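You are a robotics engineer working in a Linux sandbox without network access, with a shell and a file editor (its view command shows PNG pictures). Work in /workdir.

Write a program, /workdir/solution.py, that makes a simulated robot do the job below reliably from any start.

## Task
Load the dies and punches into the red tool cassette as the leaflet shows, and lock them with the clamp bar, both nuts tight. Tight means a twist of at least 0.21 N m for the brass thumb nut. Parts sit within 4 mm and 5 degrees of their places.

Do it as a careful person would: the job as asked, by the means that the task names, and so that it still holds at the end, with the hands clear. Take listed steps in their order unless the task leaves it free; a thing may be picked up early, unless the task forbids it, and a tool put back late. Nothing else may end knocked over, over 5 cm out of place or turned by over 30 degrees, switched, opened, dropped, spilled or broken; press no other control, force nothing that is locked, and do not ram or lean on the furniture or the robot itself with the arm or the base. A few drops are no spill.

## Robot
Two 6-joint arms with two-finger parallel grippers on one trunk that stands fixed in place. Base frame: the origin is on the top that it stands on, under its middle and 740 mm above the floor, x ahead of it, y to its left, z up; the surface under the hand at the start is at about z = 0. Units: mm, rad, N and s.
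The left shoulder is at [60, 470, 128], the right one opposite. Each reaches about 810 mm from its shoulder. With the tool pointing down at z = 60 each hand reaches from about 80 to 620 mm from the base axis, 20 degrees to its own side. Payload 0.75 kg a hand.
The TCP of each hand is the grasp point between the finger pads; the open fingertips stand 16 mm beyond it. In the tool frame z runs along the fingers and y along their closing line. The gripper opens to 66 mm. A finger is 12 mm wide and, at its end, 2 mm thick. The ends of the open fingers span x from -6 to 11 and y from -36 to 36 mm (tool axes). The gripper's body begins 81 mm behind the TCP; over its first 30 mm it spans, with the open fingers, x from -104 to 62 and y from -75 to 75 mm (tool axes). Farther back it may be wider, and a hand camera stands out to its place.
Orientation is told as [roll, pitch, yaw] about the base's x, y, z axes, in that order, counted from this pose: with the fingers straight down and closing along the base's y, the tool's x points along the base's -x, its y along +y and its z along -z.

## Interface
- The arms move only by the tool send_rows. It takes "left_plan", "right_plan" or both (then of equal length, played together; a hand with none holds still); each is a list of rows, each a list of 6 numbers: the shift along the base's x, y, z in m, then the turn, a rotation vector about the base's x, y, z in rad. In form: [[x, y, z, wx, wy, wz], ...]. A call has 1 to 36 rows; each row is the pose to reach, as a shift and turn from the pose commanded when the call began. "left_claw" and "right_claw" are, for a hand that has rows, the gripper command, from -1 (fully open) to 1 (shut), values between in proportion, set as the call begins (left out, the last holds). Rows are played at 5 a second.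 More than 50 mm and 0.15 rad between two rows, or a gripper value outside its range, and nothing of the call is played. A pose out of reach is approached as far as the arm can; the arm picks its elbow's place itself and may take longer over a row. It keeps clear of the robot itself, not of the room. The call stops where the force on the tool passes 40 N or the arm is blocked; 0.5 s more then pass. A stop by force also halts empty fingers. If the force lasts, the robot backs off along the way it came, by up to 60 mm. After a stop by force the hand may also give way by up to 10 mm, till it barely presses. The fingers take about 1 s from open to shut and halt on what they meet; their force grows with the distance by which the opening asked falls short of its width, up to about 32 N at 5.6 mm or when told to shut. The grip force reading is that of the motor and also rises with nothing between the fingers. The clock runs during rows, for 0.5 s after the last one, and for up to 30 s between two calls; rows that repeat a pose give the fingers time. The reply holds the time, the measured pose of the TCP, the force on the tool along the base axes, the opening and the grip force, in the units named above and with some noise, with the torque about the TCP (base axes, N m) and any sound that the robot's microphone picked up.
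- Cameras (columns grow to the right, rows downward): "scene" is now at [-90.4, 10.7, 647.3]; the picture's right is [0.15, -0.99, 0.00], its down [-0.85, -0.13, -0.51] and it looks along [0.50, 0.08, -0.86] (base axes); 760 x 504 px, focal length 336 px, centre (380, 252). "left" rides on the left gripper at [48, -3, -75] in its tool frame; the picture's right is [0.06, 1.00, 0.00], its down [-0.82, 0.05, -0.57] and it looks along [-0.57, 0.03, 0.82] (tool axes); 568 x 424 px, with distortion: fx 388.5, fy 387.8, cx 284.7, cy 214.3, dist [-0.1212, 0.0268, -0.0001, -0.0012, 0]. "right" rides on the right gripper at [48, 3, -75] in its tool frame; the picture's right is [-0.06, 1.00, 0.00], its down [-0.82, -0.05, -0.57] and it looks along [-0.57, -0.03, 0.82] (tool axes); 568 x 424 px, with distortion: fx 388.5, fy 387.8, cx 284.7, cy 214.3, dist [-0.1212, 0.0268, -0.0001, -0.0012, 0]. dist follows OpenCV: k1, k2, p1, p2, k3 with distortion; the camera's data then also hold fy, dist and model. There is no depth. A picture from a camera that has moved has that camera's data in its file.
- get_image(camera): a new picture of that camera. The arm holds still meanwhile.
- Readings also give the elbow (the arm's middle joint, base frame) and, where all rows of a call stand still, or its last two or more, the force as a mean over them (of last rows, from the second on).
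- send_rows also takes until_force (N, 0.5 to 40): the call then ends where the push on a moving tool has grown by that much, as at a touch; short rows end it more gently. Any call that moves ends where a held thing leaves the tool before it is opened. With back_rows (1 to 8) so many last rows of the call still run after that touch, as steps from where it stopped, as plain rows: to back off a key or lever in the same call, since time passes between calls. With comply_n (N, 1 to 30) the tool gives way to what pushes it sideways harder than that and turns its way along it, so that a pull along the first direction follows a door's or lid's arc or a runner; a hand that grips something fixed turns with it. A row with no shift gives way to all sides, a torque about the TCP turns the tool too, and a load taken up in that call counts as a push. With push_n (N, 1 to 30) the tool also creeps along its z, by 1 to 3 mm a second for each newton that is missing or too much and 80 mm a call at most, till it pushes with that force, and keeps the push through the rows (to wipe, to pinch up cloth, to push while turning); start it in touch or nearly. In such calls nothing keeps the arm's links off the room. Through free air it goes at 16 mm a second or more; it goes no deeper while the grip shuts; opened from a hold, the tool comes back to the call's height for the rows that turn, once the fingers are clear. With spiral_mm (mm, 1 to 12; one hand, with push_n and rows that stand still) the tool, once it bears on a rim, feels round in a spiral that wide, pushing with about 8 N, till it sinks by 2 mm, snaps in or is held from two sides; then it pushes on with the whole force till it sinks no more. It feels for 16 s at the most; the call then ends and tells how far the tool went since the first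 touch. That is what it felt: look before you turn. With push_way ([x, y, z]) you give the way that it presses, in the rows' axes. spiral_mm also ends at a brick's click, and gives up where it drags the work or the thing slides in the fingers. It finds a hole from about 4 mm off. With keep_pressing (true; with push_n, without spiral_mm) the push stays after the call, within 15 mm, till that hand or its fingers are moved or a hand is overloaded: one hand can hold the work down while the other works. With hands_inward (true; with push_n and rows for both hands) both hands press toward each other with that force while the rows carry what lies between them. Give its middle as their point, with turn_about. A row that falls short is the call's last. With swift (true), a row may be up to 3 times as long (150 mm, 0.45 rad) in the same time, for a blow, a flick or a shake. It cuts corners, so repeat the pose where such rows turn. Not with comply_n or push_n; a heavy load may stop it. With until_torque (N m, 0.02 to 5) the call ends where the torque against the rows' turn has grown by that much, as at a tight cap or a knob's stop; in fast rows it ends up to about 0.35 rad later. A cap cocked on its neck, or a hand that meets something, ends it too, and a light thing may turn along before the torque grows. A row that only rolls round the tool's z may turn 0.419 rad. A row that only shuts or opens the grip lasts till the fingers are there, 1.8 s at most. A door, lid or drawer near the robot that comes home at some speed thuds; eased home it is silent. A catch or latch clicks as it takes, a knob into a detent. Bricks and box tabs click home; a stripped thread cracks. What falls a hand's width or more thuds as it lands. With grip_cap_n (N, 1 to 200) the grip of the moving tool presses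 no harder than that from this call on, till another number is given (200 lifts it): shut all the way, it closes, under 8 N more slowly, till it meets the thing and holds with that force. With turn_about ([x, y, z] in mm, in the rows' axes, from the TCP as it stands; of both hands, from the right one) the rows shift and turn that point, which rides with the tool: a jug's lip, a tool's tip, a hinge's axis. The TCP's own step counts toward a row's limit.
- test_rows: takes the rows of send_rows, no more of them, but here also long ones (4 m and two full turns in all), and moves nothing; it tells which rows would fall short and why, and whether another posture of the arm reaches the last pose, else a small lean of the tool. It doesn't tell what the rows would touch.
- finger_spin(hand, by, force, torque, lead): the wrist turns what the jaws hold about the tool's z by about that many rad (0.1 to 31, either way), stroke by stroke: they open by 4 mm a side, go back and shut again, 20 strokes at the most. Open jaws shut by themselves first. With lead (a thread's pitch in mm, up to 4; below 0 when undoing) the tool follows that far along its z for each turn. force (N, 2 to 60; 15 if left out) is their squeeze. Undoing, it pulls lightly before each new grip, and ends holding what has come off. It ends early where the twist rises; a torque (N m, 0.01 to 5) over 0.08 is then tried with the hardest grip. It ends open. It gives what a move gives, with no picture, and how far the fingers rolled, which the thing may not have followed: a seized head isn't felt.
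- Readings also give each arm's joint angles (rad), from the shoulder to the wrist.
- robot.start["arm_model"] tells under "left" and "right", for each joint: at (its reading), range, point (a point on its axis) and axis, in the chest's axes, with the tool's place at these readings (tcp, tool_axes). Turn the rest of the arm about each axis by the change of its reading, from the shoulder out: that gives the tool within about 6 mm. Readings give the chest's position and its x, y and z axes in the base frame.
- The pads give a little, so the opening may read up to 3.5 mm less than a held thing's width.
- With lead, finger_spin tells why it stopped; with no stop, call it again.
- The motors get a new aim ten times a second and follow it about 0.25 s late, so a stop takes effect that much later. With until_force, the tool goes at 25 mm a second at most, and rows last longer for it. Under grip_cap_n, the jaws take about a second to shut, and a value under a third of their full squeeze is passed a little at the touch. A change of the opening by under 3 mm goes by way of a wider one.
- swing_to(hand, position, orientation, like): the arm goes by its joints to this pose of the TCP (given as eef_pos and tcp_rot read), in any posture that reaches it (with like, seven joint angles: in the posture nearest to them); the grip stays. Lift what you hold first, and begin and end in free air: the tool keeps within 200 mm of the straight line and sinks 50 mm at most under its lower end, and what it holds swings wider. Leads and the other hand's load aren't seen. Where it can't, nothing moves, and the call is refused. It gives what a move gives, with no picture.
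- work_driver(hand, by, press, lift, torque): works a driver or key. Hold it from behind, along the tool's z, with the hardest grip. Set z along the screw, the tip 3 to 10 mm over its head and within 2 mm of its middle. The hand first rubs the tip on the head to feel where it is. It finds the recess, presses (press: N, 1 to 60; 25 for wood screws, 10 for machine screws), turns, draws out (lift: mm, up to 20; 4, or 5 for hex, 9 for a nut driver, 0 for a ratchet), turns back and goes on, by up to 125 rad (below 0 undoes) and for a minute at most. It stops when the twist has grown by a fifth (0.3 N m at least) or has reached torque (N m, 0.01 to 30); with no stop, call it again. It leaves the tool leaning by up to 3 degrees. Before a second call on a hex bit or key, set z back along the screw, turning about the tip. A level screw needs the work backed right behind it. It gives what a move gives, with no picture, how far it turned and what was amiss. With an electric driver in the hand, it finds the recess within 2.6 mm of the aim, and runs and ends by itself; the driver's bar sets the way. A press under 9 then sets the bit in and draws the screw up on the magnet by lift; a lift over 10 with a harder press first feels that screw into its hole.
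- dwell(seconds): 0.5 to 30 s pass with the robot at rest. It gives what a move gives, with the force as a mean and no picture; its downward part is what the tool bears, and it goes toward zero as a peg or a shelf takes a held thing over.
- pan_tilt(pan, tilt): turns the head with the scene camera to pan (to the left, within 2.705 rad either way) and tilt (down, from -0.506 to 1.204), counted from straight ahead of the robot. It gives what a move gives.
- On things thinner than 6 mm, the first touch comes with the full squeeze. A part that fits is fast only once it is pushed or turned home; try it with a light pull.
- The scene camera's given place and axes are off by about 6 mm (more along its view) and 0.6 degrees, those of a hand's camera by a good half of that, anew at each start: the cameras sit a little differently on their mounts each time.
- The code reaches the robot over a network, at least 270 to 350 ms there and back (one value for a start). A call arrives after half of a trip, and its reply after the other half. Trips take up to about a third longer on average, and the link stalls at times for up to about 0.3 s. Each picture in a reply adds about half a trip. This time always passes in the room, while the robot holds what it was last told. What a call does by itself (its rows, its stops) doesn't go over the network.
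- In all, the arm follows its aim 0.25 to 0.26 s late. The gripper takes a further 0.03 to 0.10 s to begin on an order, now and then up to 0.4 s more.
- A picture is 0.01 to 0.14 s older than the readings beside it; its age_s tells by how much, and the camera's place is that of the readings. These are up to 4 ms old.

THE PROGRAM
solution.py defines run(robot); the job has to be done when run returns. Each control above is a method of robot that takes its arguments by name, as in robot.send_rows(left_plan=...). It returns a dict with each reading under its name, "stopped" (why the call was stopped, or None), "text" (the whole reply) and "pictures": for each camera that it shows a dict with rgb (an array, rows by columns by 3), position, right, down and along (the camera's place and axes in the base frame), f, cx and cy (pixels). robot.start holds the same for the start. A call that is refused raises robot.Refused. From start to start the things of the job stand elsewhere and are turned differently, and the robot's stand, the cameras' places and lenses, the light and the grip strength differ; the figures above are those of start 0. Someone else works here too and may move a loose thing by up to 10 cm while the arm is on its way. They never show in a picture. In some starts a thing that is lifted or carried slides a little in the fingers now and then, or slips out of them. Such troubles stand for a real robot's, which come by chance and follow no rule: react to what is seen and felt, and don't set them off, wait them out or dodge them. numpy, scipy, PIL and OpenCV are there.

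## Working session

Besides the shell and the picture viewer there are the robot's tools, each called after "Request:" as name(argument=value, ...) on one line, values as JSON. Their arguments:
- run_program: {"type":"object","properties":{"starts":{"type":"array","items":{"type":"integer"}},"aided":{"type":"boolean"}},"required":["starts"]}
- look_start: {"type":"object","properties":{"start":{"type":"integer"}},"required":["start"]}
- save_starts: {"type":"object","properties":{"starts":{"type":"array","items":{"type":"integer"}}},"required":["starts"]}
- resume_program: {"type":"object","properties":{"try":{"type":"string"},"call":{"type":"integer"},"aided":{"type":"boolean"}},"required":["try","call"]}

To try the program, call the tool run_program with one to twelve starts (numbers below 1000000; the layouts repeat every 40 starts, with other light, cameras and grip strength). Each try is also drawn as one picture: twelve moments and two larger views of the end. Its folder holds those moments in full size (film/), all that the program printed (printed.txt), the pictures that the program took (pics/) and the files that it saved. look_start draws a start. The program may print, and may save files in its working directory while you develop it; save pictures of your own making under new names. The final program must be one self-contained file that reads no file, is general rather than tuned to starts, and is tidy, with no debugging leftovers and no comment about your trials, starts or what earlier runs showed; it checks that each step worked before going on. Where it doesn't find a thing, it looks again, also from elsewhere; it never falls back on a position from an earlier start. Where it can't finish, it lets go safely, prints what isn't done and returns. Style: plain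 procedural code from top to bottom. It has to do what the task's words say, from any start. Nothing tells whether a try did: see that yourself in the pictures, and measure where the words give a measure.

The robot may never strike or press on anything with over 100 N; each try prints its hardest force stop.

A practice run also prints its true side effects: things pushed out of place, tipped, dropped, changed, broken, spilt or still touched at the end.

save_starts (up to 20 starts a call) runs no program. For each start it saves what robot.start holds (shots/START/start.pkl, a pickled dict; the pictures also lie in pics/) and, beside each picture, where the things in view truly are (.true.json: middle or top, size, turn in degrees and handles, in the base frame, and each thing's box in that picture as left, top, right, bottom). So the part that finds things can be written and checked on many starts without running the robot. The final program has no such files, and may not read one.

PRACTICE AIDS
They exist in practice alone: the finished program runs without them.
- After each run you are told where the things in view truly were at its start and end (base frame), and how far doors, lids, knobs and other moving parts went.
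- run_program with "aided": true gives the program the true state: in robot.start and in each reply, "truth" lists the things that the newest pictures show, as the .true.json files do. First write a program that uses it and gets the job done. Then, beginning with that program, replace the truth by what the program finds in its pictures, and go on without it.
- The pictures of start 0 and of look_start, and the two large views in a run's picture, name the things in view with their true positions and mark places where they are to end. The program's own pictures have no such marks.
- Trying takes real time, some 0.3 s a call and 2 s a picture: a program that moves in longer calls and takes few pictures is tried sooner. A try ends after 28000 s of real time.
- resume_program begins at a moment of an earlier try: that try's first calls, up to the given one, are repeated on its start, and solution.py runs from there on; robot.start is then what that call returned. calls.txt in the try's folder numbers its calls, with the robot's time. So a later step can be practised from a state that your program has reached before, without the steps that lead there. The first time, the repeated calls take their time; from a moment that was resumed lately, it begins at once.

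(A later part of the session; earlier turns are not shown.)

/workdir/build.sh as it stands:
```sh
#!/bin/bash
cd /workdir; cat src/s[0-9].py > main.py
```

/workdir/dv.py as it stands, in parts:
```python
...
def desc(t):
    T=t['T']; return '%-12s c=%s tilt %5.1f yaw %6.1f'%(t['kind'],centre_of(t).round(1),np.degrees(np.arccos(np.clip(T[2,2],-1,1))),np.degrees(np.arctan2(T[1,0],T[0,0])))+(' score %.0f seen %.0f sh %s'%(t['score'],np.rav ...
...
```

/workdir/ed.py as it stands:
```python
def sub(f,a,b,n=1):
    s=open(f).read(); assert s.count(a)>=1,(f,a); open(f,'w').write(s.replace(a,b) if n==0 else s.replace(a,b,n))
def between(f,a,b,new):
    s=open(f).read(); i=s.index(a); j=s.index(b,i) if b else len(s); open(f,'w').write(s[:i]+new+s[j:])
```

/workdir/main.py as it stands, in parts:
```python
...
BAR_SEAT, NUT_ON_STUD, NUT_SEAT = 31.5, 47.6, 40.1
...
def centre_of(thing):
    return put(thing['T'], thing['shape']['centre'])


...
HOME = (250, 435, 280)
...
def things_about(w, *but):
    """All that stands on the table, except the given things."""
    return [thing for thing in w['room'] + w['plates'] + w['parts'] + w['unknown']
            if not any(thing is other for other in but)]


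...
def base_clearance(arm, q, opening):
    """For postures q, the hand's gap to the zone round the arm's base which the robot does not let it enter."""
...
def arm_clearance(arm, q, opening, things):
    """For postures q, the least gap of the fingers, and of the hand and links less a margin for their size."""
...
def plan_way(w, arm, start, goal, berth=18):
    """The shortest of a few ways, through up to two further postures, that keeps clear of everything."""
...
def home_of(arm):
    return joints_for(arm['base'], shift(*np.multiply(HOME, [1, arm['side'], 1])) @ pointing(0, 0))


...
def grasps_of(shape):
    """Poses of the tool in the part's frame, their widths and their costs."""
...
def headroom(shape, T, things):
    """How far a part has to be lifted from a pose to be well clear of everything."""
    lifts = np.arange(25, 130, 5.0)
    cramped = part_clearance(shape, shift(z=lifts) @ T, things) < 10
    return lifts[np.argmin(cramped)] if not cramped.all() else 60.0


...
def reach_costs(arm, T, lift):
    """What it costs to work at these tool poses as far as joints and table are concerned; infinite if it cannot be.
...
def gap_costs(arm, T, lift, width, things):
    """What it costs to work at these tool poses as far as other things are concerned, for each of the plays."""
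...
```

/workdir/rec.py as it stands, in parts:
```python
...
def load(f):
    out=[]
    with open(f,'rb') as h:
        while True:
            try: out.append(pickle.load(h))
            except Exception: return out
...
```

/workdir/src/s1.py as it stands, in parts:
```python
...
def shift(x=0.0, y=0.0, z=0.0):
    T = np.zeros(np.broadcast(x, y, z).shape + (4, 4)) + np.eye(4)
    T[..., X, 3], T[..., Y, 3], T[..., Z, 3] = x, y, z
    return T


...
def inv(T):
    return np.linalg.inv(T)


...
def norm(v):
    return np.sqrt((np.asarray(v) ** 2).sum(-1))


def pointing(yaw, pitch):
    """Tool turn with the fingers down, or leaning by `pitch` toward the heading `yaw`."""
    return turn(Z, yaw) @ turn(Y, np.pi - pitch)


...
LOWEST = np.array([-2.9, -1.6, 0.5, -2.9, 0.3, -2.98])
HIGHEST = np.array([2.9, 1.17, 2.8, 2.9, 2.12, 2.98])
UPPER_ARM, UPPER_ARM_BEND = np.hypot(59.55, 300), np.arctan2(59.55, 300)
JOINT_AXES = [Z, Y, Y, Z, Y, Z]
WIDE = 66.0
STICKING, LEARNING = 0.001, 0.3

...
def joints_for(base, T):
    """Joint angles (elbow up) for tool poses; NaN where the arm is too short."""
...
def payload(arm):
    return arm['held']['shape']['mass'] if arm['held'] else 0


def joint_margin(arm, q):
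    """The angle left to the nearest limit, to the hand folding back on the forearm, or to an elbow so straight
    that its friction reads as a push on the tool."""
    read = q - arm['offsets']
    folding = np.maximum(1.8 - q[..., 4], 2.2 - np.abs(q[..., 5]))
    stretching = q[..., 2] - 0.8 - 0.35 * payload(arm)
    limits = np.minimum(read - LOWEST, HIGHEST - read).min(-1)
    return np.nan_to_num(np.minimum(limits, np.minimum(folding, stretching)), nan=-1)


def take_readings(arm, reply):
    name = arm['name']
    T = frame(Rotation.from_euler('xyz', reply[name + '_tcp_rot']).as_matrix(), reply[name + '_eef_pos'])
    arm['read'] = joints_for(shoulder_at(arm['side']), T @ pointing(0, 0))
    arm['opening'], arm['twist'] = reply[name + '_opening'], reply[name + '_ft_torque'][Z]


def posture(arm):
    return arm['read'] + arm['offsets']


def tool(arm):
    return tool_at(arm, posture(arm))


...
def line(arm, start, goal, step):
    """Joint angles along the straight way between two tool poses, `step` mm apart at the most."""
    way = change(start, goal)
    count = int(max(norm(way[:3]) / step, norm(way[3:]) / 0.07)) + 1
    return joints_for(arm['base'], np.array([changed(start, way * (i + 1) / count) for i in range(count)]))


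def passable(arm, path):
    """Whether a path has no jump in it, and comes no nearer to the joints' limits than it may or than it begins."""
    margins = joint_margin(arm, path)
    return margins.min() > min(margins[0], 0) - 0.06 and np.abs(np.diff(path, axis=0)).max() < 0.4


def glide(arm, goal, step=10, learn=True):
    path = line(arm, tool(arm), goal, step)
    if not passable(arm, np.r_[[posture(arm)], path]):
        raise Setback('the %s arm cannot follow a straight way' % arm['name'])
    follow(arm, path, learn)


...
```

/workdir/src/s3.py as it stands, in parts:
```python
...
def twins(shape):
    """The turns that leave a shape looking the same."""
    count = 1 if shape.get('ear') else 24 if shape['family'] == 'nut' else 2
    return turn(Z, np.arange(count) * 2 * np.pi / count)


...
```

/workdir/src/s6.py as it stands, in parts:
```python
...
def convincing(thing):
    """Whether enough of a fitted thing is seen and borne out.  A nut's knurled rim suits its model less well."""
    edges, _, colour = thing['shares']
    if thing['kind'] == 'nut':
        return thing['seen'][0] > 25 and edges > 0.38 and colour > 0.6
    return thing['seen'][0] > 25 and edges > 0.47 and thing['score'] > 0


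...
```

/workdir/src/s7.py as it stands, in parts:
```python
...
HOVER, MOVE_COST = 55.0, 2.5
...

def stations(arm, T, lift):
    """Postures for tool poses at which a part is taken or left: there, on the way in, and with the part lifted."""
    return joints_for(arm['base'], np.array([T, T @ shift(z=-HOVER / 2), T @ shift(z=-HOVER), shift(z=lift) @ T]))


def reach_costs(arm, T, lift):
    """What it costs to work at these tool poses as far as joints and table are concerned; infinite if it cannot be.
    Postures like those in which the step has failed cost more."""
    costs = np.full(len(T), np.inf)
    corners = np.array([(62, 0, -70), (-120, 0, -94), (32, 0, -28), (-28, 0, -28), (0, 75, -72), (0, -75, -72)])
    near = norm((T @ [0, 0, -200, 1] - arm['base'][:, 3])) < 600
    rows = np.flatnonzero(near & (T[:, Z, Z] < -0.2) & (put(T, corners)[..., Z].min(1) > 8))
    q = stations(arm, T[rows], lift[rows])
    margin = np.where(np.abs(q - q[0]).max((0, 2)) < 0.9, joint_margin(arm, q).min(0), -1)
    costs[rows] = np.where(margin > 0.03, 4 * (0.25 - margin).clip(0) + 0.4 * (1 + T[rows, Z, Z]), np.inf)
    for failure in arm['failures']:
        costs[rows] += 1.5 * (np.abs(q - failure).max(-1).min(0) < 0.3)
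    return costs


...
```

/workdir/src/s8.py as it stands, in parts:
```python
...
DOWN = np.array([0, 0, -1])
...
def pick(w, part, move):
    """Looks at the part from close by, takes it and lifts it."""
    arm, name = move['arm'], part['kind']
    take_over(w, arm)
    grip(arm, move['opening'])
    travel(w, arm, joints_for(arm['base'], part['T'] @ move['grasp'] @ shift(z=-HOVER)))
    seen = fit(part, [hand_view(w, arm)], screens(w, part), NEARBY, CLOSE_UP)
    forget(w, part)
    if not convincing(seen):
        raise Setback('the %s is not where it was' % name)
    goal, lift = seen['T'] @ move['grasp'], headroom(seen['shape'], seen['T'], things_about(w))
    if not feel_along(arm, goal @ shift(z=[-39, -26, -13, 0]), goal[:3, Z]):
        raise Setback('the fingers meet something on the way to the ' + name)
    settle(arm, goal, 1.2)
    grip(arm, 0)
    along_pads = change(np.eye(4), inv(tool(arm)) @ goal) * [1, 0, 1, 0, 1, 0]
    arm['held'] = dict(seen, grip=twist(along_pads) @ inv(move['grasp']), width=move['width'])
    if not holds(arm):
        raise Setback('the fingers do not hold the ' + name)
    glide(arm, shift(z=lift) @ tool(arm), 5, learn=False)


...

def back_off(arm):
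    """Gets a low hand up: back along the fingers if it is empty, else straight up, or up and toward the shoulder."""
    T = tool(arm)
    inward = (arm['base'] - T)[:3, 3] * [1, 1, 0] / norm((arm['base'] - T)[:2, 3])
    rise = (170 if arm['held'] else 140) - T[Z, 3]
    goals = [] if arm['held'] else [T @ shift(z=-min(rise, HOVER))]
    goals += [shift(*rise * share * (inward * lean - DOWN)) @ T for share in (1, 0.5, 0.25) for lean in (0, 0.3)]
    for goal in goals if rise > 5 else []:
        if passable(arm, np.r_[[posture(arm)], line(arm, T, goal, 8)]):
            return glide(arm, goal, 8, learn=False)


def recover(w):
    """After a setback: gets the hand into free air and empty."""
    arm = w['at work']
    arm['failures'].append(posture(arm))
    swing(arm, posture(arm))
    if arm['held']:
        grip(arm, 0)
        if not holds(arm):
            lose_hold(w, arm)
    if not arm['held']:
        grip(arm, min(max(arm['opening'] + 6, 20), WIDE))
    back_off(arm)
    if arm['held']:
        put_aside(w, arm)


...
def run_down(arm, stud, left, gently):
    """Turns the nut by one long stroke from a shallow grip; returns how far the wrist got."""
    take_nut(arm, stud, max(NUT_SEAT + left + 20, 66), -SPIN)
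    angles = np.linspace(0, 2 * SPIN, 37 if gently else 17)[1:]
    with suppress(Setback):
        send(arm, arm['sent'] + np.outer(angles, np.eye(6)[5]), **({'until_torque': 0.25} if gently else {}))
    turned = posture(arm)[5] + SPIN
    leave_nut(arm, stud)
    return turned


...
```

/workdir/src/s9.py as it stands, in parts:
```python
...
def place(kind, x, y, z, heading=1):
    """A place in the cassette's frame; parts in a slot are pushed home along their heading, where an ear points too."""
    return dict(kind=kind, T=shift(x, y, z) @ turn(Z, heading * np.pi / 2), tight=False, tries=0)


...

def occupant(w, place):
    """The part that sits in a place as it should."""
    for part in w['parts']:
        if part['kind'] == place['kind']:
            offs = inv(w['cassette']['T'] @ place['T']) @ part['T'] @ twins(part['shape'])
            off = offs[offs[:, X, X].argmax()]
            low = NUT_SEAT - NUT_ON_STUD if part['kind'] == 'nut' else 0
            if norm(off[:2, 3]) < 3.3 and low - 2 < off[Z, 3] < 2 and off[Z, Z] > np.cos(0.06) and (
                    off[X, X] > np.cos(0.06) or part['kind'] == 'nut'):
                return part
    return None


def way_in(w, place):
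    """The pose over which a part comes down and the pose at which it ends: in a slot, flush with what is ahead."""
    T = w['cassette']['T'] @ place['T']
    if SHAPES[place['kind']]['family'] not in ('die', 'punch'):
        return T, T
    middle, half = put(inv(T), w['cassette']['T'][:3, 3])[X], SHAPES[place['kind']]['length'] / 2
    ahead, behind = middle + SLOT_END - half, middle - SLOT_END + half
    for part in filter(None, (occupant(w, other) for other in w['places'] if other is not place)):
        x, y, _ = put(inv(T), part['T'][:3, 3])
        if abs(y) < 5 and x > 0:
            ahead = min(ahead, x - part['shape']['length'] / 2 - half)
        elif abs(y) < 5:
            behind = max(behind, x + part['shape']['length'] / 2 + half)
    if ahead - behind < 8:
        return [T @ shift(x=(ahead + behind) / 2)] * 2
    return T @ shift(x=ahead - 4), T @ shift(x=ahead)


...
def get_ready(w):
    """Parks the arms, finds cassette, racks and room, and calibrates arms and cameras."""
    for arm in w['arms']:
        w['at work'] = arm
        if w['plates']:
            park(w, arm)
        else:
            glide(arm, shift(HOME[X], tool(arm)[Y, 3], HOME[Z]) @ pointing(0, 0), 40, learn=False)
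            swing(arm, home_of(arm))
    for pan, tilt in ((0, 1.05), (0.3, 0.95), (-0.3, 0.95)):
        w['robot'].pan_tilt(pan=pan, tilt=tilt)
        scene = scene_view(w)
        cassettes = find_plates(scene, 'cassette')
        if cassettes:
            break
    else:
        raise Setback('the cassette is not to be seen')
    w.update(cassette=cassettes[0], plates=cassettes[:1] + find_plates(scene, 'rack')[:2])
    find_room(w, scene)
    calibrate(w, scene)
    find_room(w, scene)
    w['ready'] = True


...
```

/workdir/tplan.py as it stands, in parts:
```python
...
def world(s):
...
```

```bash
cd /workdir && python - <<'E'
from ed import *
between('src/s1.py','def joint_margin','def take_readings','''def shoulder_load(arm, q):
    """The moment of the arm and its load about the shoulder, in kg m."""
    slope = q[..., 1] + q[..., 2]
    elbow = UPPER_ARM * np.sin(q[..., 1] + UPPER_ARM_BEND)
    wrist = elbow + 300 * np.sin(slope)
    lean = np.sin(slope) * np.cos(q[..., 4]) + np.cos(slope) * np.sin(q[..., 4]) * np.cos(q[..., 3])
    return (elbow + 1.35 * wrist + 68 * lean + payload(arm) * (wrist + 220 * lean)) / 1000


def joint_margin(arm, q):
    """The angle left to the nearest limit, to the hand folding back on the forearm, to an elbow so straight
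    that its friction reads as a push on the tool, or to a reach at which the shoulder cannot lift."""
    read = q - arm['offsets']
    limits = np.minimum(read - LOWEST, HIGHEST - read).min(-1)
    folding = np.maximum(1.8 - q[..., 4], 2.2 - np.abs(q[..., 5]))
    stretching = q[..., 2] - 0.8 - 0.35 * payload(arm)
    lifting = 2 * (STRONGEST - shoulder_load(arm, q))
    return np.nan_to_num(np.min([limits, folding, stretching, lifting], 0), nan=-1)


''')
sub('src/s1.py','WIDE = 66.0\n','WIDE, STRONGEST = 66.0, 1.28\n')
sub('src/s6.py',"""        return thing['seen'][0] > 25 and edges > 0.38 and colour > 0.6""","""        return thing['seen'][0] > 25 and (edges > 0.55 or edges > 0.38 and colour > 0.6)""")
between('src/s7.py','def stations','def reach_costs','''def lifted(arm, T, lift):
    """Tool poses raised by a lift.  Low down beside the arm's base, they also move away from it a little."""
    x, y = np.moveaxis((T - arm['base'])[..., :2, 3], -1, 0)
    away = np.where(np.hypot(x, y) < 200, 0.4 * (45 - T[..., Z, 3]).clip(0, 25) / np.hypot(x, y), 0)
    return shift(away * x, away * y, lift) @ T


def stations(arm, T, lift):
    """Postures for tool poses at which a part is taken or left: there, on the way in, and with the part lifted."""
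    return joints_for(arm['base'], np.array([T, T @ shift(z=-HOVER / 2), T @ shift(z=-HOVER), lifted(arm, T, lift)]))


''')
sub('src/s8.py',"glide(arm, shift(z=lift) @ tool(arm), 5, learn=False)","glide(arm, lifted(arm, tool(arm), lift), 5, learn=False)")
between('src/s8.py','def back_off','def recover','''def back_off(arm):
    """Gets a low hand up: back along the fingers if it is empty, else straight up, else up and in or out."""
    T = tool(arm)
    inward = (arm['base'] - T)[:3, 3] * [1, 1, 0] / norm((arm['base'] - T)[:2, 3])
    rise = (170 if arm['held'] else 140) - T[Z, 3]
    goals = [] if arm['held'] else [T @ shift(z=-min(rise, HOVER))]
    for share, lean in product((1, 0.5, 0.25), (0, 0.3, -0.4)):
        goals.append(shift(*rise * share * (inward * lean - DOWN)) @ T)
    for goal in goals if rise > 5 else []:
        path = np.r_[[posture(arm)], line(arm, T, goal, 8)]
        gaps = base_clearance(arm, path, arm['opening'])
        if passable(arm, path) and gaps.min() > min(gaps[0], 4) - 1:
            return glide(arm, goal, 8, learn=False)


''')
between('src/s9.py','def occupant','def way_in','''def occupant(w, place):
    """The part that sits in a place as it should."""
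    is_nut = place['kind'] == 'nut'
    lowest, highest = (NUT_SEAT - NUT_ON_STUD - 2, 2) if is_nut else (-2.5, 3)
    for part in w['parts']:
        if part['kind'] == place['kind']:
            offs = inv(w['cassette']['T'] @ place['T']) @ part['T'] @ twins(part['shape'])
            off = offs[offs[:, X, X].argmax()]
            aligned = off[Z, Z] > np.cos(0.06) and (is_nut or off[X, X] > np.cos(0.06))
            if aligned and norm(off[:2, 3]) < 3.3 and lowest < off[Z, 3] < highest:
                return part
    return None


''')
sub('src/s9.py',"""            glide(arm, shift(HOME[X], tool(arm)[Y, 3], HOME[Z]) @ pointing(0, 0), 40, learn=False)
""","""            with suppress(Setback):
                y = 0.7 * tool(arm)[Y, 3] + 0.3 * HOME[Y] * arm['side']
                glide(arm, shift(HOME[X], y, HOME[Z]) @ pointing(0, 0), 40, learn=False)
""")
E
./build.sh; cat d6.py; python d6.py 031_start88 327 "green die" 2>&1 | tail -12; cat src/s3.py | sed -n 120,235p
```

```text
from dv import *
import rec,devrun,sys
build_shapes()
n,tag,d=[s for s in rec.load('runs/%s/snaps.pk'%sys.argv[1]) if s[0]==int(sys.argv[2])][0]; w=devrun.restore(d,None)
p=[p for p in w['parts'] if p['kind']==sys.argv[3]][0]
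for arm in w['arms']:
    G,Wd,C=grasps_of(p['shape']); T=p['T']@G; lift=np.full(len(G),headroom(p['shape'],p['T'],things_about(w,p)))
    rc=reach_costs(dict(arm,held=p),T,lift); k=np.flatnonzero(np.isfinite(rc))
    if not len(k): continue
    gc=gap_costs(arm,T[k],lift[k],Wd[k],things_about(w,p)).min(0); print(arm['name'],len(k),np.isfinite(gc).sum(),lift[0])
    best=arm_clearance(arm,stations(arm,T[k],lift[k])[0],Wd[k]+4.8,things_about(w,p))
    for i in np.lexsort((-best,gc+rc[k]))[:6]:
        j=k[i]; q=stations(arm,T[[j]],lift[[j]])[:,0]; op=Wd[j]+4.8
        print('  w %.0f theta %.0f cost %.1f %.1f'%(Wd[j],np.degrees(np.arccos(-G[j,2,2])),rc[j],gc[i]),q[0],'base',base_clearance(arm,q,op).min().round(1),'all',arm_clearance(arm,q,op,things_about(w,p)).round(1),'way',plan_way(w,dict(arm,opening=op),home_of(arm),q[2]) is not None)
left 189 3 25.0
  w 59 theta 90 cost 0.1 3.8 [-1.96  0.12  2.37 -0.23  1.29  0.01] base 0.5 all [ 0.5 13.6 30.7  4.2] way True
  w 59 theta 90 cost 1.6 4.5 [-1.97  0.02  2.44 -0.23  1.19 -0.01] base 0.3 all [ 0.3 10.2 24.6  3.4] way True
  w 59 theta 90 cost 1.5 5.8 [-1.98 -0.09  2.51 -0.23  1.09 -0.03] base -0.2 all [-0.2  6.7 18.1  2.7] way True
  w 59 theta 90 cost 1.7 inf [-2.   -0.2   2.59 -0.23  1.   -0.05] base -7.1 all [-7.1  3.1 11.4  2.2] way True
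  w 59 theta 90 cost 0.5 inf [-2.03 -0.31  2.66 -0.22  0.9  -0.09] base -14.1 all [-14.1  -0.6   4.5   1.8] way True
  w 59 theta 90 cost 0.8 inf [-2.07 -0.42  2.74 -0.19  0.79 -0.16] base -21.0 all [-21.   -7.5  -2.7  -4.5] way True
    tensor = cv2.remap(developed(view)['edges'], uv, None, cv2.INTER_CUBIC)
    across = (tensor @ np.c_[normal[:, 0] ** 2, 2 * normal.prod(1), normal[:, 1] ** 2][..., None])[..., 0].clip(0)
    total = (tensor[..., 0] + tensor[..., 2]).clip(0)[:, 1:-1]
    a, b, c = np.sqrt(across[:, :-2]), np.sqrt(across[:, 1:-1]), np.sqrt(across[:, 2:])
    place = offsets[1:-1] + step * (0.5 * (a - c) / np.minimum(a - 2 * b + c, -1e-6)).clip(-0.5, 0.5)
    votes = ((b > a) & (b >= c)) * (b * b / (b * b + 1 + 5 * (total - b * b).clip(0))) * np.exp(-0.5 * (place / width) ** 2)
    support = votes.sum(1)
    slope = np.c_[normal, -(normal * ray).sum(1)] * view['f'] / Q[:, 2:]
    return ((votes * place).sum(1) / (support + 1e-9), support.clip(0, 1),
            np.c_[slope, np.cross(Q - M[:3, 3], slope)])


def adjust(links, poses_at, spread, widths, x=None, drift=None, slack=0.35):
    """Fits parameters x to the pictures.  Each link is (view, shape, things that may hide it); poses_at(x) gives
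    the pose of each link's shape in its camera, from which it may drift by about `slack` mm on its own."""
    x = np.zeros(len(spread)) if x is None else x.copy()
    drift = np.zeros((len(links), 6)) if drift is None else drift.copy()
    stiffness = np.diag((slack * np.array([1, 1, 1.5, 0.006, 0.006, 0.006])) ** -2.0)
    for count, width in enumerate(widths):
        poses = poses_at(x)
        if count % 4 == 0:
            moved = np.array([poses_at(x + step) for step in np.eye(len(x)) * 1e-5])
            spin = moved[..., :3, :3] @ np.swapaxes(poses[:, :3, :3], 1, 2)
            slopes = np.concatenate([(moved - poses)[..., :3, 3], spin[..., [2, 0, 1], [1, 2, 0]]], -1) / 1e-5
            weights = [in_sight(view, shape, changed(M, d), others) * (shape['clue'] < 0)
                       for (view, shape, others), M, d in zip(links, poses, drift)]
        A, g, kept = np.diag(spread ** -2.0), -x / spread ** 2, []
        for i, (view, shape, _) in enumerate(links):
            chosen, H, b, J = np.flatnonzero(weights[i] > 0.1), np.zeros((6, 6)), np.zeros(6), slopes[:, i].T
            if len(chosen):
                offset, support, slope = match_edges(view, shape, changed(poses[i], drift[i]), chosen, width)
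                weighted = slope.T * weights[i][chosen] * support / (support + 0.15) / (2 * width ** 2)
                H = weighted @ slope
                b = weighted @ offset * 1.3 + H @ drift[i]
            K = inv(H + stiffness)
            A += J.T @ (H - H @ K @ H) @ J
            g += J.T @ (b - H @ K @ b)
            kept.append((K, H @ J, b))
        step = np.linalg.solve(A, g)
        x += step
        drift = np.array([K @ (b - HJ @ step) for K, HJ, b in kept])
    return x, [changed(M, d) for M, d in zip(poses_at(x), drift)]


def agreement(view, shape, M, others):
    """Weight seen and weight borne out, for the edges, the area and the colour of a shape."""
    weights, clue = in_sight(view, shape, M, others), shape['clue']
    borne = np.zeros(len(weights))
    chosen = np.flatnonzero((weights > 0) & (clue < 0))
    if len(chosen):
        size = 0.3 * view['f'] / norm(put(M, shape['centre']))
        borne[chosen] = match_edges(view, shape, M, chosen, np.hypot(0.7, size))[1]
    chosen = np.flatnonzero((weights > 0) & (clue >= 0))
    where = pixels(view['valid'], project(view, shape['points'][chosen], inv(M)))
    borne[chosen] = developed(view)['areas'][(clue[chosen] - OUTLINE, *where)] / 255
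    return np.array([(weights[part].sum(), weights[part] @ borne[part])
                     for part in (clue < 0, clue == OUTLINE, clue > OUTLINE)])


def fit(thing, views, others, spread, widths=FROM_AFAR, axes=None):
    """The thing moved to where it suits the views best, with its score and the shares of edges, area and colour
    that are borne out.  The spread tells how far it may shift along the axes and turn about them."""
    shape, cameras = thing['shape'], inv(np.array([view['T'] for view in views]))
    axes = shift(*centre_of(thing)) if axes is None else axes
    local = inv(axes) @ thing['T']

    def pose_at(x):
        return axes @ twist(x) @ local

    x, poses = adjust([(view, shape, others) for view in views], lambda x: cameras @ pose_at(x), spread, widths)
    seen, borne = sum(agreement(view, shape, M, others) for view, M in zip(views, poses)).T
    score = (borne - seen * [0.3, 0.45, 0.3]) @ [1, 0.8, 3 if shape.get('family') in ('die', 'punch') else 0.8]
    return dict(thing, T=pose_at(x), score=score, seen=seen, shares=borne / (seen + 1e-6))


def score_of(thing):
    return thing['score']


def clue_maps(view, known, reach):
    """Evidence at half size for edges of eight directions within `reach` px, for area and for each colour.
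    Where known things are seen, only colours and what cannot be their own edges count."""
    edges, taken = developed(view)['edges'], silhouette(view, known, 2)
    usable = view['valid'] & ~silhouette(view, view['covers'], 2)
    size = 2 * int(reach / 2) + 1
    maps = []
    for a in np.arange(8) * np.pi / 8:
        across = edges @ np.float32([np.cos(a) ** 2, np.sin(2 * a), np.sin(a) ** 2])
        strength = across / (across + 1 + 5 * (edges[..., 0] + edges[..., 2] - across))
        maps.append(cv2.GaussianBlur(cv2.dilate(strength, np.ones((size, size))), (0, 0), reach / 2) - 0.45)
    areas = view['areas'] / np.float32(255)
    maps += [(areas[0] - 0.45) * 0.8 * ~taken] + [(colour - 0.25) * 2 * ~taken for colour in areas[1:]]
    return np.array([(m * usable)[::2, ::2] for m in maps], np.float32)


def clue_of(shape, chosen, M):
    """For sample points at the pose M in the camera, the clue map that speaks for each."""
    Q, along = put(M, shape['points'][chosen]), shape['along'][chosen] @ M[:3, :3].T
    tangent = along[:, :2] - Q[:, :2] / Q[:, 2:] * along[:, 2:]
    direction = np.rint(np.arctan2(tangent[:, 0], -tangent[:, 1]) * 8 / np.pi).astype(int) % 8
    return np.where(shape['clue'][chosen] < 0, direction, shape['clue'][chosen])


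def sphere_points(count):
    z, a = 1 - (2 * np.arange(count) + 1) / count, np.arange(count) * np.pi * (3 - 5 ** 0.5)
    return np.c_[np.sqrt(1 - z * z) * np.cos(a), np.sqrt(1 - z * z) * np.sin(a), z]


DIRECTIONS = sphere_points(400)


def seen_along(shape, direction):
    """Every other sample point that is seen from about this direction, and its weight."""
    index = int(np.argmax(DIRECTIONS @ direction))
    table = shape.setdefault('table', {})
    if index not in table:
```

```bash
cd /workdir; export OMP_NUM_THREADS=1 OPENBLAS_NUM_THREADS=1; (python tplan.py $(seq 0 2 39) > /tmp/tp0.txt 2>&1 &) ; timeout 570 python tplan.py $(seq 1 2 39) > /tmp/tp1.txt 2>&1; cat /tmp/tp0.txt /tmp/tp1.txt | sort -n | cut -c1-260
```

```text
0 27s *epR0/26:5.0 epL0/26:2.5 epR7/26:2.6 opR22/26:3.2 bpR22/26:2.8 *gdL90/59:11.4! gdL59/40:4.9 *rdL89/26:8.1 rdL52/26:4.3 *bdL97/50:9.7 *bdL45/50:6.2 bdL7/26:2.6 ydL14/26:2.7 cbL15/15:2.7 nL0/30:2.8 nR0/30:2.8
1 9s epR7/26:3.0 epR7/26:2.7 opR7/26:2.6 bpR0/26:2.5 gdL7/26:2.6 rdL14/26:2.7 bdL29/26:3.4 ydL29/26:3.3 cbR0/15:2.5 nL0/30:2.8 nR0/30:2.8
2 10s epR45/26:3.8 *epR67/40:7.0 epR7/26:2.6 opR22/26:3.2 bpR22/26:2.8 gdL0/26:2.5 rdL0/26:2.9 bdL7/26:2.6 ydL14/26:2.7 cbL22/15:2.8 nL0/30:2.8 nR0/30:2.8
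3 14s epR22/26:2.9 epR0/26:2.8 opR14/26:2.7 *bpR105/24:10.8 *bpR67/24:6.9 bpR7/26:2.6 gdL0/26:2.5 rdL7/26:2.6 bdL22/26:2.8 ydL22/26:2.9 cbL29/15:3.0 nL15/30:3.2 nR0/30:2.8
4 34s epR29/26:3.2 epR0/26:2.5 opR22/26:2.8 bpR7/26:2.6 *gdL90/40:9.7 *gdL45/40:6.1 gdL0/26:2.5 rdL7/26:2.6 *bdL90/59:10.1! bdL29/26:3.1 *ydL90/59:9.1! ydL37/26:3.7 cbL29/15:3.0 nL0/30:2.8 nR22/30:3.3
5 28s epR7/26:2.6 *epR67/40:7.1 epR0/26:2.5 *opR67/34:6.9 opR0/26:2.6 *bpR29/24:6.9 bpR0/26:2.5 gdL15/26:2.7 rdR7/26:2.6 bdR0/26:2.5 ydR45/26:3.7 cbR37/15:3.1 nL7/30:3.0 nR15/30:3.2
6 9s epR7/26:3.2 epR7/26:2.6 opR7/26:2.6 bpR0/26:2.5 gdL7/26:2.6 rdL0/26:2.5 bdL14/26:2.8 ydL22/26:2.8 cbR7/15:2.6 nL0/30:2.8 nR0/30:2.8
7 33s epL0/26:2.5 *epR67/40:9.8 epR14/26:2.7 *opR119/34:11.2 *opR59/34:7.6 opL15/26:2.7 bpR22/26:2.8 gdL0/26:2.5 rdL15/26:2.7 bdL0/26:2.5 ydL7/26:2.6 cbL22/15:2.8 *nR7/30:6.1 nL0/30:2.8 nR0/30:2.8
8 22s *epR0/26:5.4 epL22/26:2.8 FAIL(ear punch) ear punch    c=[438.  -84.   40.2] tilt   0.0 yaw  136.0 opL0/26:2.5 bpL45/14:4.5 gdL15/26:2.7 rdL0/26:2.5 *bdL119/50:9.7 *bdL44/50:6.2 bdL0/26:2.5 ydL7/26:2.6 cbL7/15:2.6 nL0/30:2.8 nL0/30:2.8
9 16s epL0/26:2.5 epR0/26:3.9 opR22/26:3.7 *bpR67/24:8.3 bpL14/26:2.7 gdL0/26:2.5 rdL0/26:2.5 bdL7/26:2.6 ydL14/26:2.7 cbL7/15:2.6 nL0/30:4.5 nR0/30:2.8
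10 15s epR29/26:4.1 epR7/26:2.6 opL7/26:2.6 bpR22/26:2.8 gdL0/26:2.5 rdL22/26:2.8 bdL0/26:2.5 *ydL112/30:9.8 *ydL44/30:6.3 ydL7/26:2.6 cbL15/15:2.7 nL22/30:3.3 nR0/30:2.8
11 13s epR67/14:4.8 epR14/26:2.7 opR29/26:3.5 bpL22/26:3.5 gdL0/26:2.5 rdL0/26:2.5 bdL0/26:2.5 ydR59/26:4.9 cbL7/15:2.6 nL0/30:2.8 nR0/30:2.8
12 9s epL0/26:2.5 epR37/26:3.7 *opR37/26:6.2 opL0/26:2.5 bpR37/26:3.7 gdL0/26:2.5 rdL7/26:2.6 bdL0/26:2.5 ydL0/26:2.5 cbL0/15:2.5 nL0/30:2.8 nR7/30:3.0
13 19s epR37/26:4.5 epR7/26:2.7 opR29/26:3.5 bpR22/26:2.8 *gdL97/40:8.0 gdL44/40:3.6 *rdL82/26:8.1 rdL52/26:4.3 bdL0/26:2.5 ydL7/26:2.6 cbL7/15:2.6 nL0/30:2.8 nR0/30:2.8
14 9s epR29/26:3.1 epR0/26:2.7 opR14/26:2.7 bpR14/26:2.7 gdL0/26:2.5 rdL0/26:2.5 bdL14/26:2.8 ydL22/26:2.8 cbR22/15:2.8 nL0/30:2.8 nR0/30:2.8
15 9s epR45/26:3.8 epR7/26:2.6 opR22/26:3.3 bpR22/26:2.8 gdL0/26:2.5 rdL0/26:2.5 bdL7/26:2.6 ydL14/26:2.7 cbL29/15:3.0 nL0/30:2.8 nR0/30:2.8
16 8s epL7/26:3.2 epR0/26:2.5 opR22/26:3.4 bpR7/26:2.7 gdL0/26:2.5 rdL0/26:2.5 bdL15/26:2.7 ydL22/26:2.8 cbR29/15:3.0 nL0/30:2.8 nR14/30:3.2
17 12s epL7/26:3.3 epR7/26:2.6 opR15/26:3.3 bpR14/26:2.7 gdL22/26:2.9 *rdL14/20:5.6 rdL0/26:2.5 bdL0/26:2.5 ydL7/26:2.6 cbL7/15:2.6 nL0/30:2.8 nR0/30:2.8
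18 13s epR29/14:4.7 epR7/26:2.6 *opR67/34:7.3 opL15/26:2.7 bpR22/26:2.8 gdL0/26:2.5 rdL0/26:2.5 bdL37/26:5.6 ydL14/26:2.7 cbL15/15:2.7 nL0/30:2.8 nR7/30:3.0
19 8s epL0/26:2.5 epR7/26:2.6 opR22/26:3.1 bpR14/26:2.8 gdL0/26:2.5 rdL0/26:2.5 bdL7/26:2.6 ydL14/26:2.7 cbR22/15:2.8 nL0/30:2.8 nR0/30:2.8
20 13s epL7/26:2.8 epR7/26:2.6 opR22/26:3.4 *bpR67/24:9.4! bpL14/26:2.7 gdL0/26:2.5 rdL0/26:2.5 bdL7/26:2.6 ydL14/26:2.7 cbR22/15:2.9 nL0/30:2.8 nR0/30:2.8
21 11s epR15/26:3.3 epR0/26:2.5 opR7/26:2.6 bpR0/26:2.5 gdL7/40:2.9 rdL14/26:2.7 bdL14/26:2.8 ydL22/26:2.8 cbR7/15:2.6 nL0/30:2.8 nR0/30:2.8
22 10s epR29/26:3.0 epR59/40:5.4 opR14/26:2.7 bpR7/26:2.9 gdL0/40:2.8 rdL37/26:5.0 bdL14/26:3.0 ydR0/26:2.5 cbL22/15:2.8 nL0/30:2.8 nR0/30:2.8
23 9s epR7/26:2.7 epR0/26:2.5 opR7/26:2.6 bpR0/26:2.5 gdL22/26:2.9 rdL14/26:2.7 bdL22/26:3.5 ydL29/26:3.1 cbL29/15:3.0 nL22/30:3.3 nR0/30:2.8
24 15s epL29/26:3.8 *epR29/26:6.4 epL0/26:2.5 *opR7/26:5.8 opL0/26:2.5 bpR59/14:5.2 *gdL90/59:10.6! gdL59/40:3.8 rdL15/26:2.7 bdL7/26:2.6 ydL0/26:2.5 cbL0/15:2.5 nL0/30:2.8 nL0/30:2.8
25 9s epR15/26:2.8 epR7/26:2.7 opR22/26:3.1 bpR0/26:2.5 gdL0/26:2.5 rdL0/26:2.5 bdL14/26:2.7 ydL22/26:2.8 cbR7/15:2.6 nL0/30:2.8 nR7/30:3.0
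26 12s *epR0/26:5.5 epL0/26:2.5 epR7/26:2.6 opR22/26:3.1 *bpR67/24:6.9 bpR14/26:2.7 gdL7/26:2.6 rdL0/26:2.5 bdL0/26:2.6 ydL7/26:2.7 cbL37/15:3.1 nL0/30:2.8 nR0/30:2.8
27 8s *epR0/26:5.1 epL0/26:2.5 epR59/40:5.2 opL29/26:3.0 bpR22/26:2.8 gdL0/26:2.5 rdL7/26:2.7 bdL7/26:2.6 ydL14/26:2.7 cbL22/15:2.8 nL7/30:3.0 nR0/30:2.8
28 15s epR29/26:4.0 epR7/26:2.6 opR22/26:3.0 bpR15/26:2.7 gdL14/26:2.7 rdL0/26:2.5 bdL7/26:2.6 ydL15/26:2.8 cbL29/15:3.0 nL15/30:4.3 nR0/30:2.8
29 11s epR7/26:2.7 epR0/26:2.5 opR7/26:2.6 bpR0/26:2.5 gdL22/26:2.8 rdL14/26:2.7 bdL29/26:3.4 *ydL7/26:5.4 ydR0/26:2.5 cbL29/15:3.0 nL0/30:2.8 nR0/30:2.8
30 13s epR15/26:2.8 epR0/26:2.5 opR7/26:2.6 bpR0/26:3.0 gdL0/26:2.5 rdL0/26:2.5 *bdL97/50:10.0 *bdL44/50:6.4 bdL14/26:2.7 ydL29/26:3.0 cbR22/15:2.8 nL0/30:2.8 nR0/30:2.8
31 8s epR29/26:4.4 epR7/26:3.2 opR22/26:3.3 bpR22/26:2.8 gdL0/26:2.5 rdL0/26:2.5 bdL7/26:2.6 ydR14/26:2.7 cbL22/15:2.8 nL0/30:2.8 nR0/30:2.8
32 9s epR15/26:2.7 epR0/26:2.5 opR7/26:2.6 bpR0/26:2.5 gdL29/26:3.4 rdL14/26:2.7 *bdL67/50:7.9 bdL29/26:3.4 ydR14/26:2.7 cbR7/15:2.6 nL0/30:2.8 nR0/30:2.9
33 20s *epR14/26:5.2 epL0/26:2.5 epR22/14:4.4 opL29/26:3.2 bpR29/26:3.0 gdL0/26:2.5 *rdL67/26:7.5 rdL0/26:2.5 *bdL97/50:10.4 *bdL44/50:6.1 bdL0/26:2.5 ydL0/26:2.5 cbR37/15:3.1 nL22/30:3.3 nL14/30:3.2
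34 12s epR29/26:4.4 epR7/26:2.6 opL22/26:3.2 bpR22/26:2.9 gdL0/26:2.5 rdL0/26:2.5 bdL7/26:2.6 *ydL90/59:9.9! ydL37/26:3.9 cbR29/15:3.1 nL0/30:2.8 nR0/30:2.8
35 10s epL29/26:3.8 *epR67/40:8.1 epR37/26:3.1 opR44/14:4.6 bpR37/26:3.2 gdL0/26:2.5 rdL0/26:2.6 bdL0/26:2.5 ydL0/26:2.5 cbL0/15:2.5 nL0/30:2.8 nR0/30:2.8
37 8s epR15/26:2.7 epR59/40:5.1 opR7/26:2.6 bpR0/26:2.5 gdL7/26:2.6 rdL14/26:2.7 bdL29/26:3.4 ydL29/26:3.3 cbR29/15:3.0 nL0/30:2.8 nR0/30:2.8
39 10s *epR0/26:6.3 epR45/26:3.8 epR0/26:3.8 opR22/26:3.2 bpR14/26:3.0 gdL15/26:2.7 rdL22/26:2.9 bdL7/26:2.6 ydL7/26:2.6 cbL22/15:2.8 nL0/30:2.8 nR0/30:2.8
```

```bash
cd /workdir && cat /tmp/tp0.txt | tail -2 | cut -c1-200; cat > d7.py <<'E'
from tplan import *
w=world(int(sys.argv[1]))
for p in w['parts']: print(desc(p)[:70])
print(w['cassette']['T'][:2,3],[ (t['kind'],put(t['T'],t['shape']['corners']).min(0).round(),put(t['T'],t['shape']['corners']).max(0).round()) for t in w['room'][3:]],[p['T'][:2,3] for p in w['plates']])
p=min(w['parts'],key=lambda p:norm(centre_of(p)[:2]-[float(sys.argv[2]),float(sys.argv[3])]))
for arm in w['arms']:
    G,Wd,C=grasps_of(p['shape']); T=p['T']@G; lift=np.full(len(G),headroom(p['shape'],p['T'],things_about(w,p)))
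    rc=reach_costs(dict(arm,held=p),T,lift); k=np.flatnonzero(np.isfinite(rc))
    print(arm['name'],len(k),lift[0])
    if not len(k): continue
    gc=gap_costs(arm,T[k],lift[k],Wd[k],things_about(w,p)).min(0); print(arm['name'],len(k),np.isfinite(gc).sum(),lift[0])
    best=arm_clearance(arm,stations(arm,T[k],lift[k])[0],Wd[k]+4.8,things_about(w,p))
    for i in np.lexsort((-best,gc+rc[k]))[:6]:
        j=k[i]; q=stations(arm,T[[j]],lift[[j]])[:,0]; op=Wd[j]+4.8
        print('  w %.0f theta %.0f cost %.1f %.1f'%(Wd[j],np.degrees(np.arccos(-G[j,2,2])),rc[j],gc[i]),q[0],'load',shoulder_load(dict(arm,held=p),q).round(2),'all',arm_clearance(arm,q,op,things_about(w,p)).round(1),'way',plan_way(w,dict(arm,opening=op),home_of(arm),q[2]) is not None)
E
python d7.py 8 438 -84
```

```text
36 14s *epR112/40:10.9 *epR67/40:7.1 epR15/26:2.7 epR7/26:2.6 opR7/26:2.6 bpR0/26:2.5 gdL14/26:2.7 rdL15/26:2.7 bdL29/26:3.5 ydL29/26:3.4 cbR15/15:2.7 nL0/30:2.8 nR0/30:2.8
38 15s epR37/26:3.3 epR0/26:2.5 opR22/26:2.8 bpR14/26:2.7 gdL0/26:2.5 rdL0/26:2.5 bdL0/26:2.5 *ydL97/30:9.7 *ydL45/30:6.2 ydL7/26:2.6 cbR22/15:2.8 nL0/30:2.8 nR0/30:2.8
green die    c=[ 46.  314.   29.4] tilt   0.0 yaw   78.0
red die      c=[485.  512.   29.4] tilt   0.0 yaw   68.0
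blue die     c=[203.  501.   16.7] tilt  98.0 yaw  -85.0
yellow die   c=[444.  308.   29.4] tilt   0.0 yaw  165.0
ear punch    c=[  96.  -229.    40.2] tilt   0.0 yaw  -39.0
orange punch c=[86.  86.  40.2] tilt   0.0 yaw   20.0
blue punch   c=[ 106.  -160.    40.2] tilt   0.0 yaw -132.0
ear punch    c=[438.  -84.   40.2] tilt   0.0 yaw  136.0
clamp bar    c=[416. 113.  46.] tilt   0.0 yaw  -85.0
nut          c=[335.  306.    8.4] tilt   0.0 yaw   76.0
nut          c=[157.   15.    8.4] tilt   0.0 yaw   21.0
[300.82 136.57] [('wall', array([ 806., -519.,    0.]), array([1110.,  789.,  900.])), ('wall', array([-83., 785.,   0.]), array([ 806., 1088.,  900.])), ('block', array([492., 576.,   0.]), array([834., 993., 330.])), ('block', array([ 516., -185.,    0.]), array([1208.,  482.,  330.]))] [array([300.82, 136.57]), array([ 310.75, -165.48]), array([310.87, 438.3 ])]
left 0 25.0
right 0 25.0
```

View /workdir/shots/8/pics/000_scene.png

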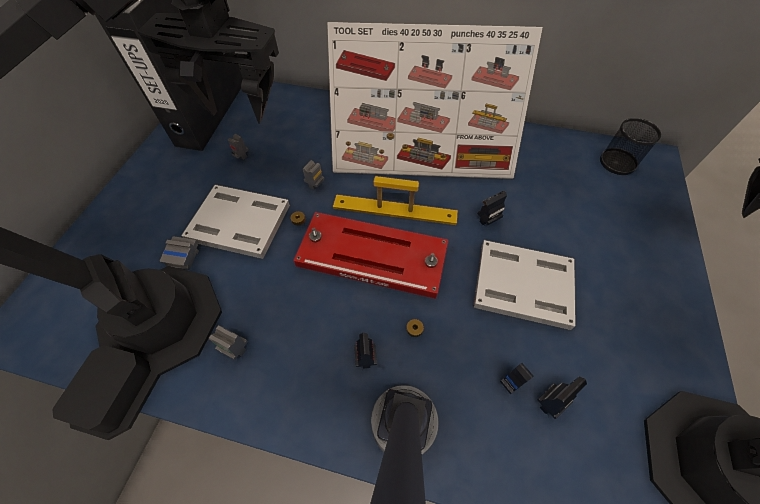

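```bash
cd /workdir && python - <<'E'
import pickle
s=pickle.load(open('shots/8/start.pkl','rb'))
m=s['arm_model']['left']
print(m.keys() if isinstance(m,dict) else type(m))
for j in (m['joints'] if 'joints' in m else m): print(j['range'],j['axis'])
E
```

```text
dict_keys(['at', 'range', 'point', 'axis', 'slides', 'tcp', 'tool_axes'])Traceback (most recent call last):
  File "<stdin>", line 5, in <module>
TypeError: string indices must be integers, not 'str'
```

```bash
cd /workdir && python - <<'E'
import pickle
s=pickle.load(open('shots/8/start.pkl','rb'))
m=s['arm_model']['left']
print(m['range'])
E
```

```text
[[-3.05433, 3.05433], [-1.81514, 1.22173], [0.0, 0.0], [0.03491, 3.10669], [-3.05433, 3.05433], [-1.8326, 2.19911], [-3.05433, 3.05433]]
```

```bash
cd /workdir && python - <<'E'
from ed import *
sub('src/s7.py',"""    margin = np.where(np.abs(q - q[0]).max((0, 2)) < 0.9, joint_margin(arm, q).min(0), -1)
    costs[rows] = np.where(margin > 0.03, 4 * (0.25 - margin).clip(0) + 0.4 * (1 + T[rows, Z, Z]), np.inf)
""","""    margin = np.minimum(joint_margin(arm, q[[0, 3]]), joint_margin(dict(arm, held=None), q[[1, 2]])).min(0)
    possible = (margin > -0.04) & (np.abs(q - q[0]).max((0, 2)) < 0.9)
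    strain = 4 * (0.25 - margin).clip(0) + 80 * (0.03 - margin).clip(0)
    costs[rows] = np.where(possible, strain + 0.4 * (1 + T[rows, Z, Z]), np.inf)
""")
E
./build.sh; python d7.py 8 438 -84 | tail -15; export OMP_NUM_THREADS=1 OPENBLAS_NUM_THREADS=1; (python tplan.py 8 0 24 > /tmp/tp0.txt 2>&1 &) ; python tplan.py 7 33 35 39 | cut -c1-250;  cat /tmp/tp0.txt | cut -c1-250
```

```text
nut          c=[335.  306.    8.4] tilt   0.0 yaw   76.0
nut          c=[157.   15.    8.4] tilt   0.0 yaw   21.0
[300.82 136.57] [('wall', array([ 806., -519.,    0.]), array([1110.,  789.,  900.])), ('wall', array([-83., 785.,   0.]), array([ 806., 1088.,  900.])), ('block', array([492., 576.,   0.]), array([834., 993., 330.])), ('block', array([ 516., -185.,    0.]), array([1208.,  482.,  330.]))] [array([300.82, 136.57]), array([ 310.75, -165.48]), array([310.87, 438.3 ])]
left 2 25.0
left 2 2 25.0
  w 14 theta 67 cost 6.5 0.0 [-1.05  0.7   1.47  2.21  0.33 -2.35] load [1.3  1.23 1.17 1.29] all [ 9.4 10.2  9.9 17.8] way True
  w 14 theta 75 cost 5.9 8.7 [-1.06  0.73  1.52  2.52  0.49 -2.66] load [1.29 1.23 1.17 1.28] all [ 3.7  3.1 -1.3 16. ] way True
right 44 25.0
right 44 42 25.0
  w 26 theta 7 cost 1.7 0.0 [ 0.84  0.75  1.04 -0.13  1.36 -1.5 ] load [1.25 1.24 1.24 1.24] all [27.2 54.5 81.7 52.2] way True
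  w 26 theta 7 cost 1.7 0.0 [ 0.83  0.75  1.04 -0.13  1.36  1.63] load [1.25 1.24 1.24 1.24] all [27.2 54.4 81.7 52.2] way True
  w 26 theta 15 cost 1.9 0.0 [ 0.88  0.76  1.04 -0.27  1.37  1.7 ] load [1.25 1.25 1.24 1.24] all [26.7 53.2 79.8 51.7] way True
  w 26 theta 0 cost 1.9 0.0 [ 0.79  0.75  1.04  0.    1.36 -1.58] load [1.25 1.24 1.24 1.24] all [27.8 55.3 82.8 52.8] way True
  w 26 theta 15 cost 1.9 0.0 [ 0.89  0.76  1.04 -0.27  1.37 -1.43] load [1.25 1.25 1.25 1.25] all [26.8 53.3 79.9 51.8] way True
  w 26 theta 0 cost 2.0 0.0 [0.78 0.75 1.04 0.   1.36 1.55] load [1.25 1.24 1.24 1.24] all [27.8 55.3 82.8 52.8] way True
7 33s epL0/26:2.5 *epR67/40:9.8 epR14/26:2.7 *opR119/34:11.2 *opR59/34:7.6 opL15/26:2.7 bpR22/26:2.8 gdL0/26:2.5 rdL15/26:2.7 bdL0/26:2.5 ydL7/26:2.6 cbL22/15:2.8 *nR0/30:6.1 nL0/30:2.8 nR0/30:2.8
33 25s *epR14/26:5.2 epL0/26:2.5 epR7/26:4.0 opL29/26:3.2 bpR29/26:3.0 gdL0/26:2.5 *rdL67/26:7.5 rdL0/26:2.5 *bdL90/59:10.3! bdL29/26:3.8 ydL0/26:2.5 cbR37/15:3.1 nL22/30:3.3 nL14/30:3.2
35 15s epL29/26:3.8 *epR67/40:8.1 epR37/26:3.1 opR44/14:4.6 bpR37/26:3.2 gdL0/26:2.5 rdL0/26:2.6 bdL0/26:2.5 ydL0/26:2.5 cbL0/15:2.5 nL0/30:2.8 nR0/30:2.8
39 13s *epR0/26:6.3 epR45/26:3.8 epR0/26:3.5 opR22/26:3.2 bpR14/26:3.0 gdL15/26:2.7 rdL15/26:2.7 bdL7/26:2.6 ydL7/26:2.6 cbL22/15:2.8 nL0/30:2.8 nR0/30:2.8
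8 23s *epR7/26:7.6 epL22/26:2.8 epR37/26:4.1 opL0/26:2.5 bpL45/14:4.5 gdL15/26:2.7 rdL0/26:2.5 *bdL119/50:9.7 *bdL44/50:6.2 bdL0/26:2.5 ydL7/26:2.6 cbL0/15:2.6 nL0/30:2.8 nL0/30:2.8
0 29s *epR0/26:5.0 epL0/26:2.5 epR7/26:2.6 opR22/26:3.2 bpR22/26:2.8 *gdL90/59:11.4! gdL59/40:4.9 *rdL89/26:8.1 rdL52/26:4.3 *bdL97/50:9.7 *bdL45/50:6.2 bdL7/26:2.6 ydL14/26:2.7 cbL15/15:2.7 nL0/30:2.8 nR0/30:2.8
24 24s epL29/26:3.8 *epR29/26:6.4 epL0/26:2.5 *opR7/26:5.7 opL0/26:2.5 bpR59/14:5.2 *gdL90/59:10.6! gdL59/40:3.8 rdL15/26:2.7 bdL7/26:2.6 ydL0/26:2.5 cbL0/15:2.5 nL0/30:2.8 nL0/30:2.8
```

```bash
cd /workdir && cat solution.py
```

```text
import sys; sys.path.insert(0,'/workdir')
import devrun
def run(robot): devrun.run(robot)
```

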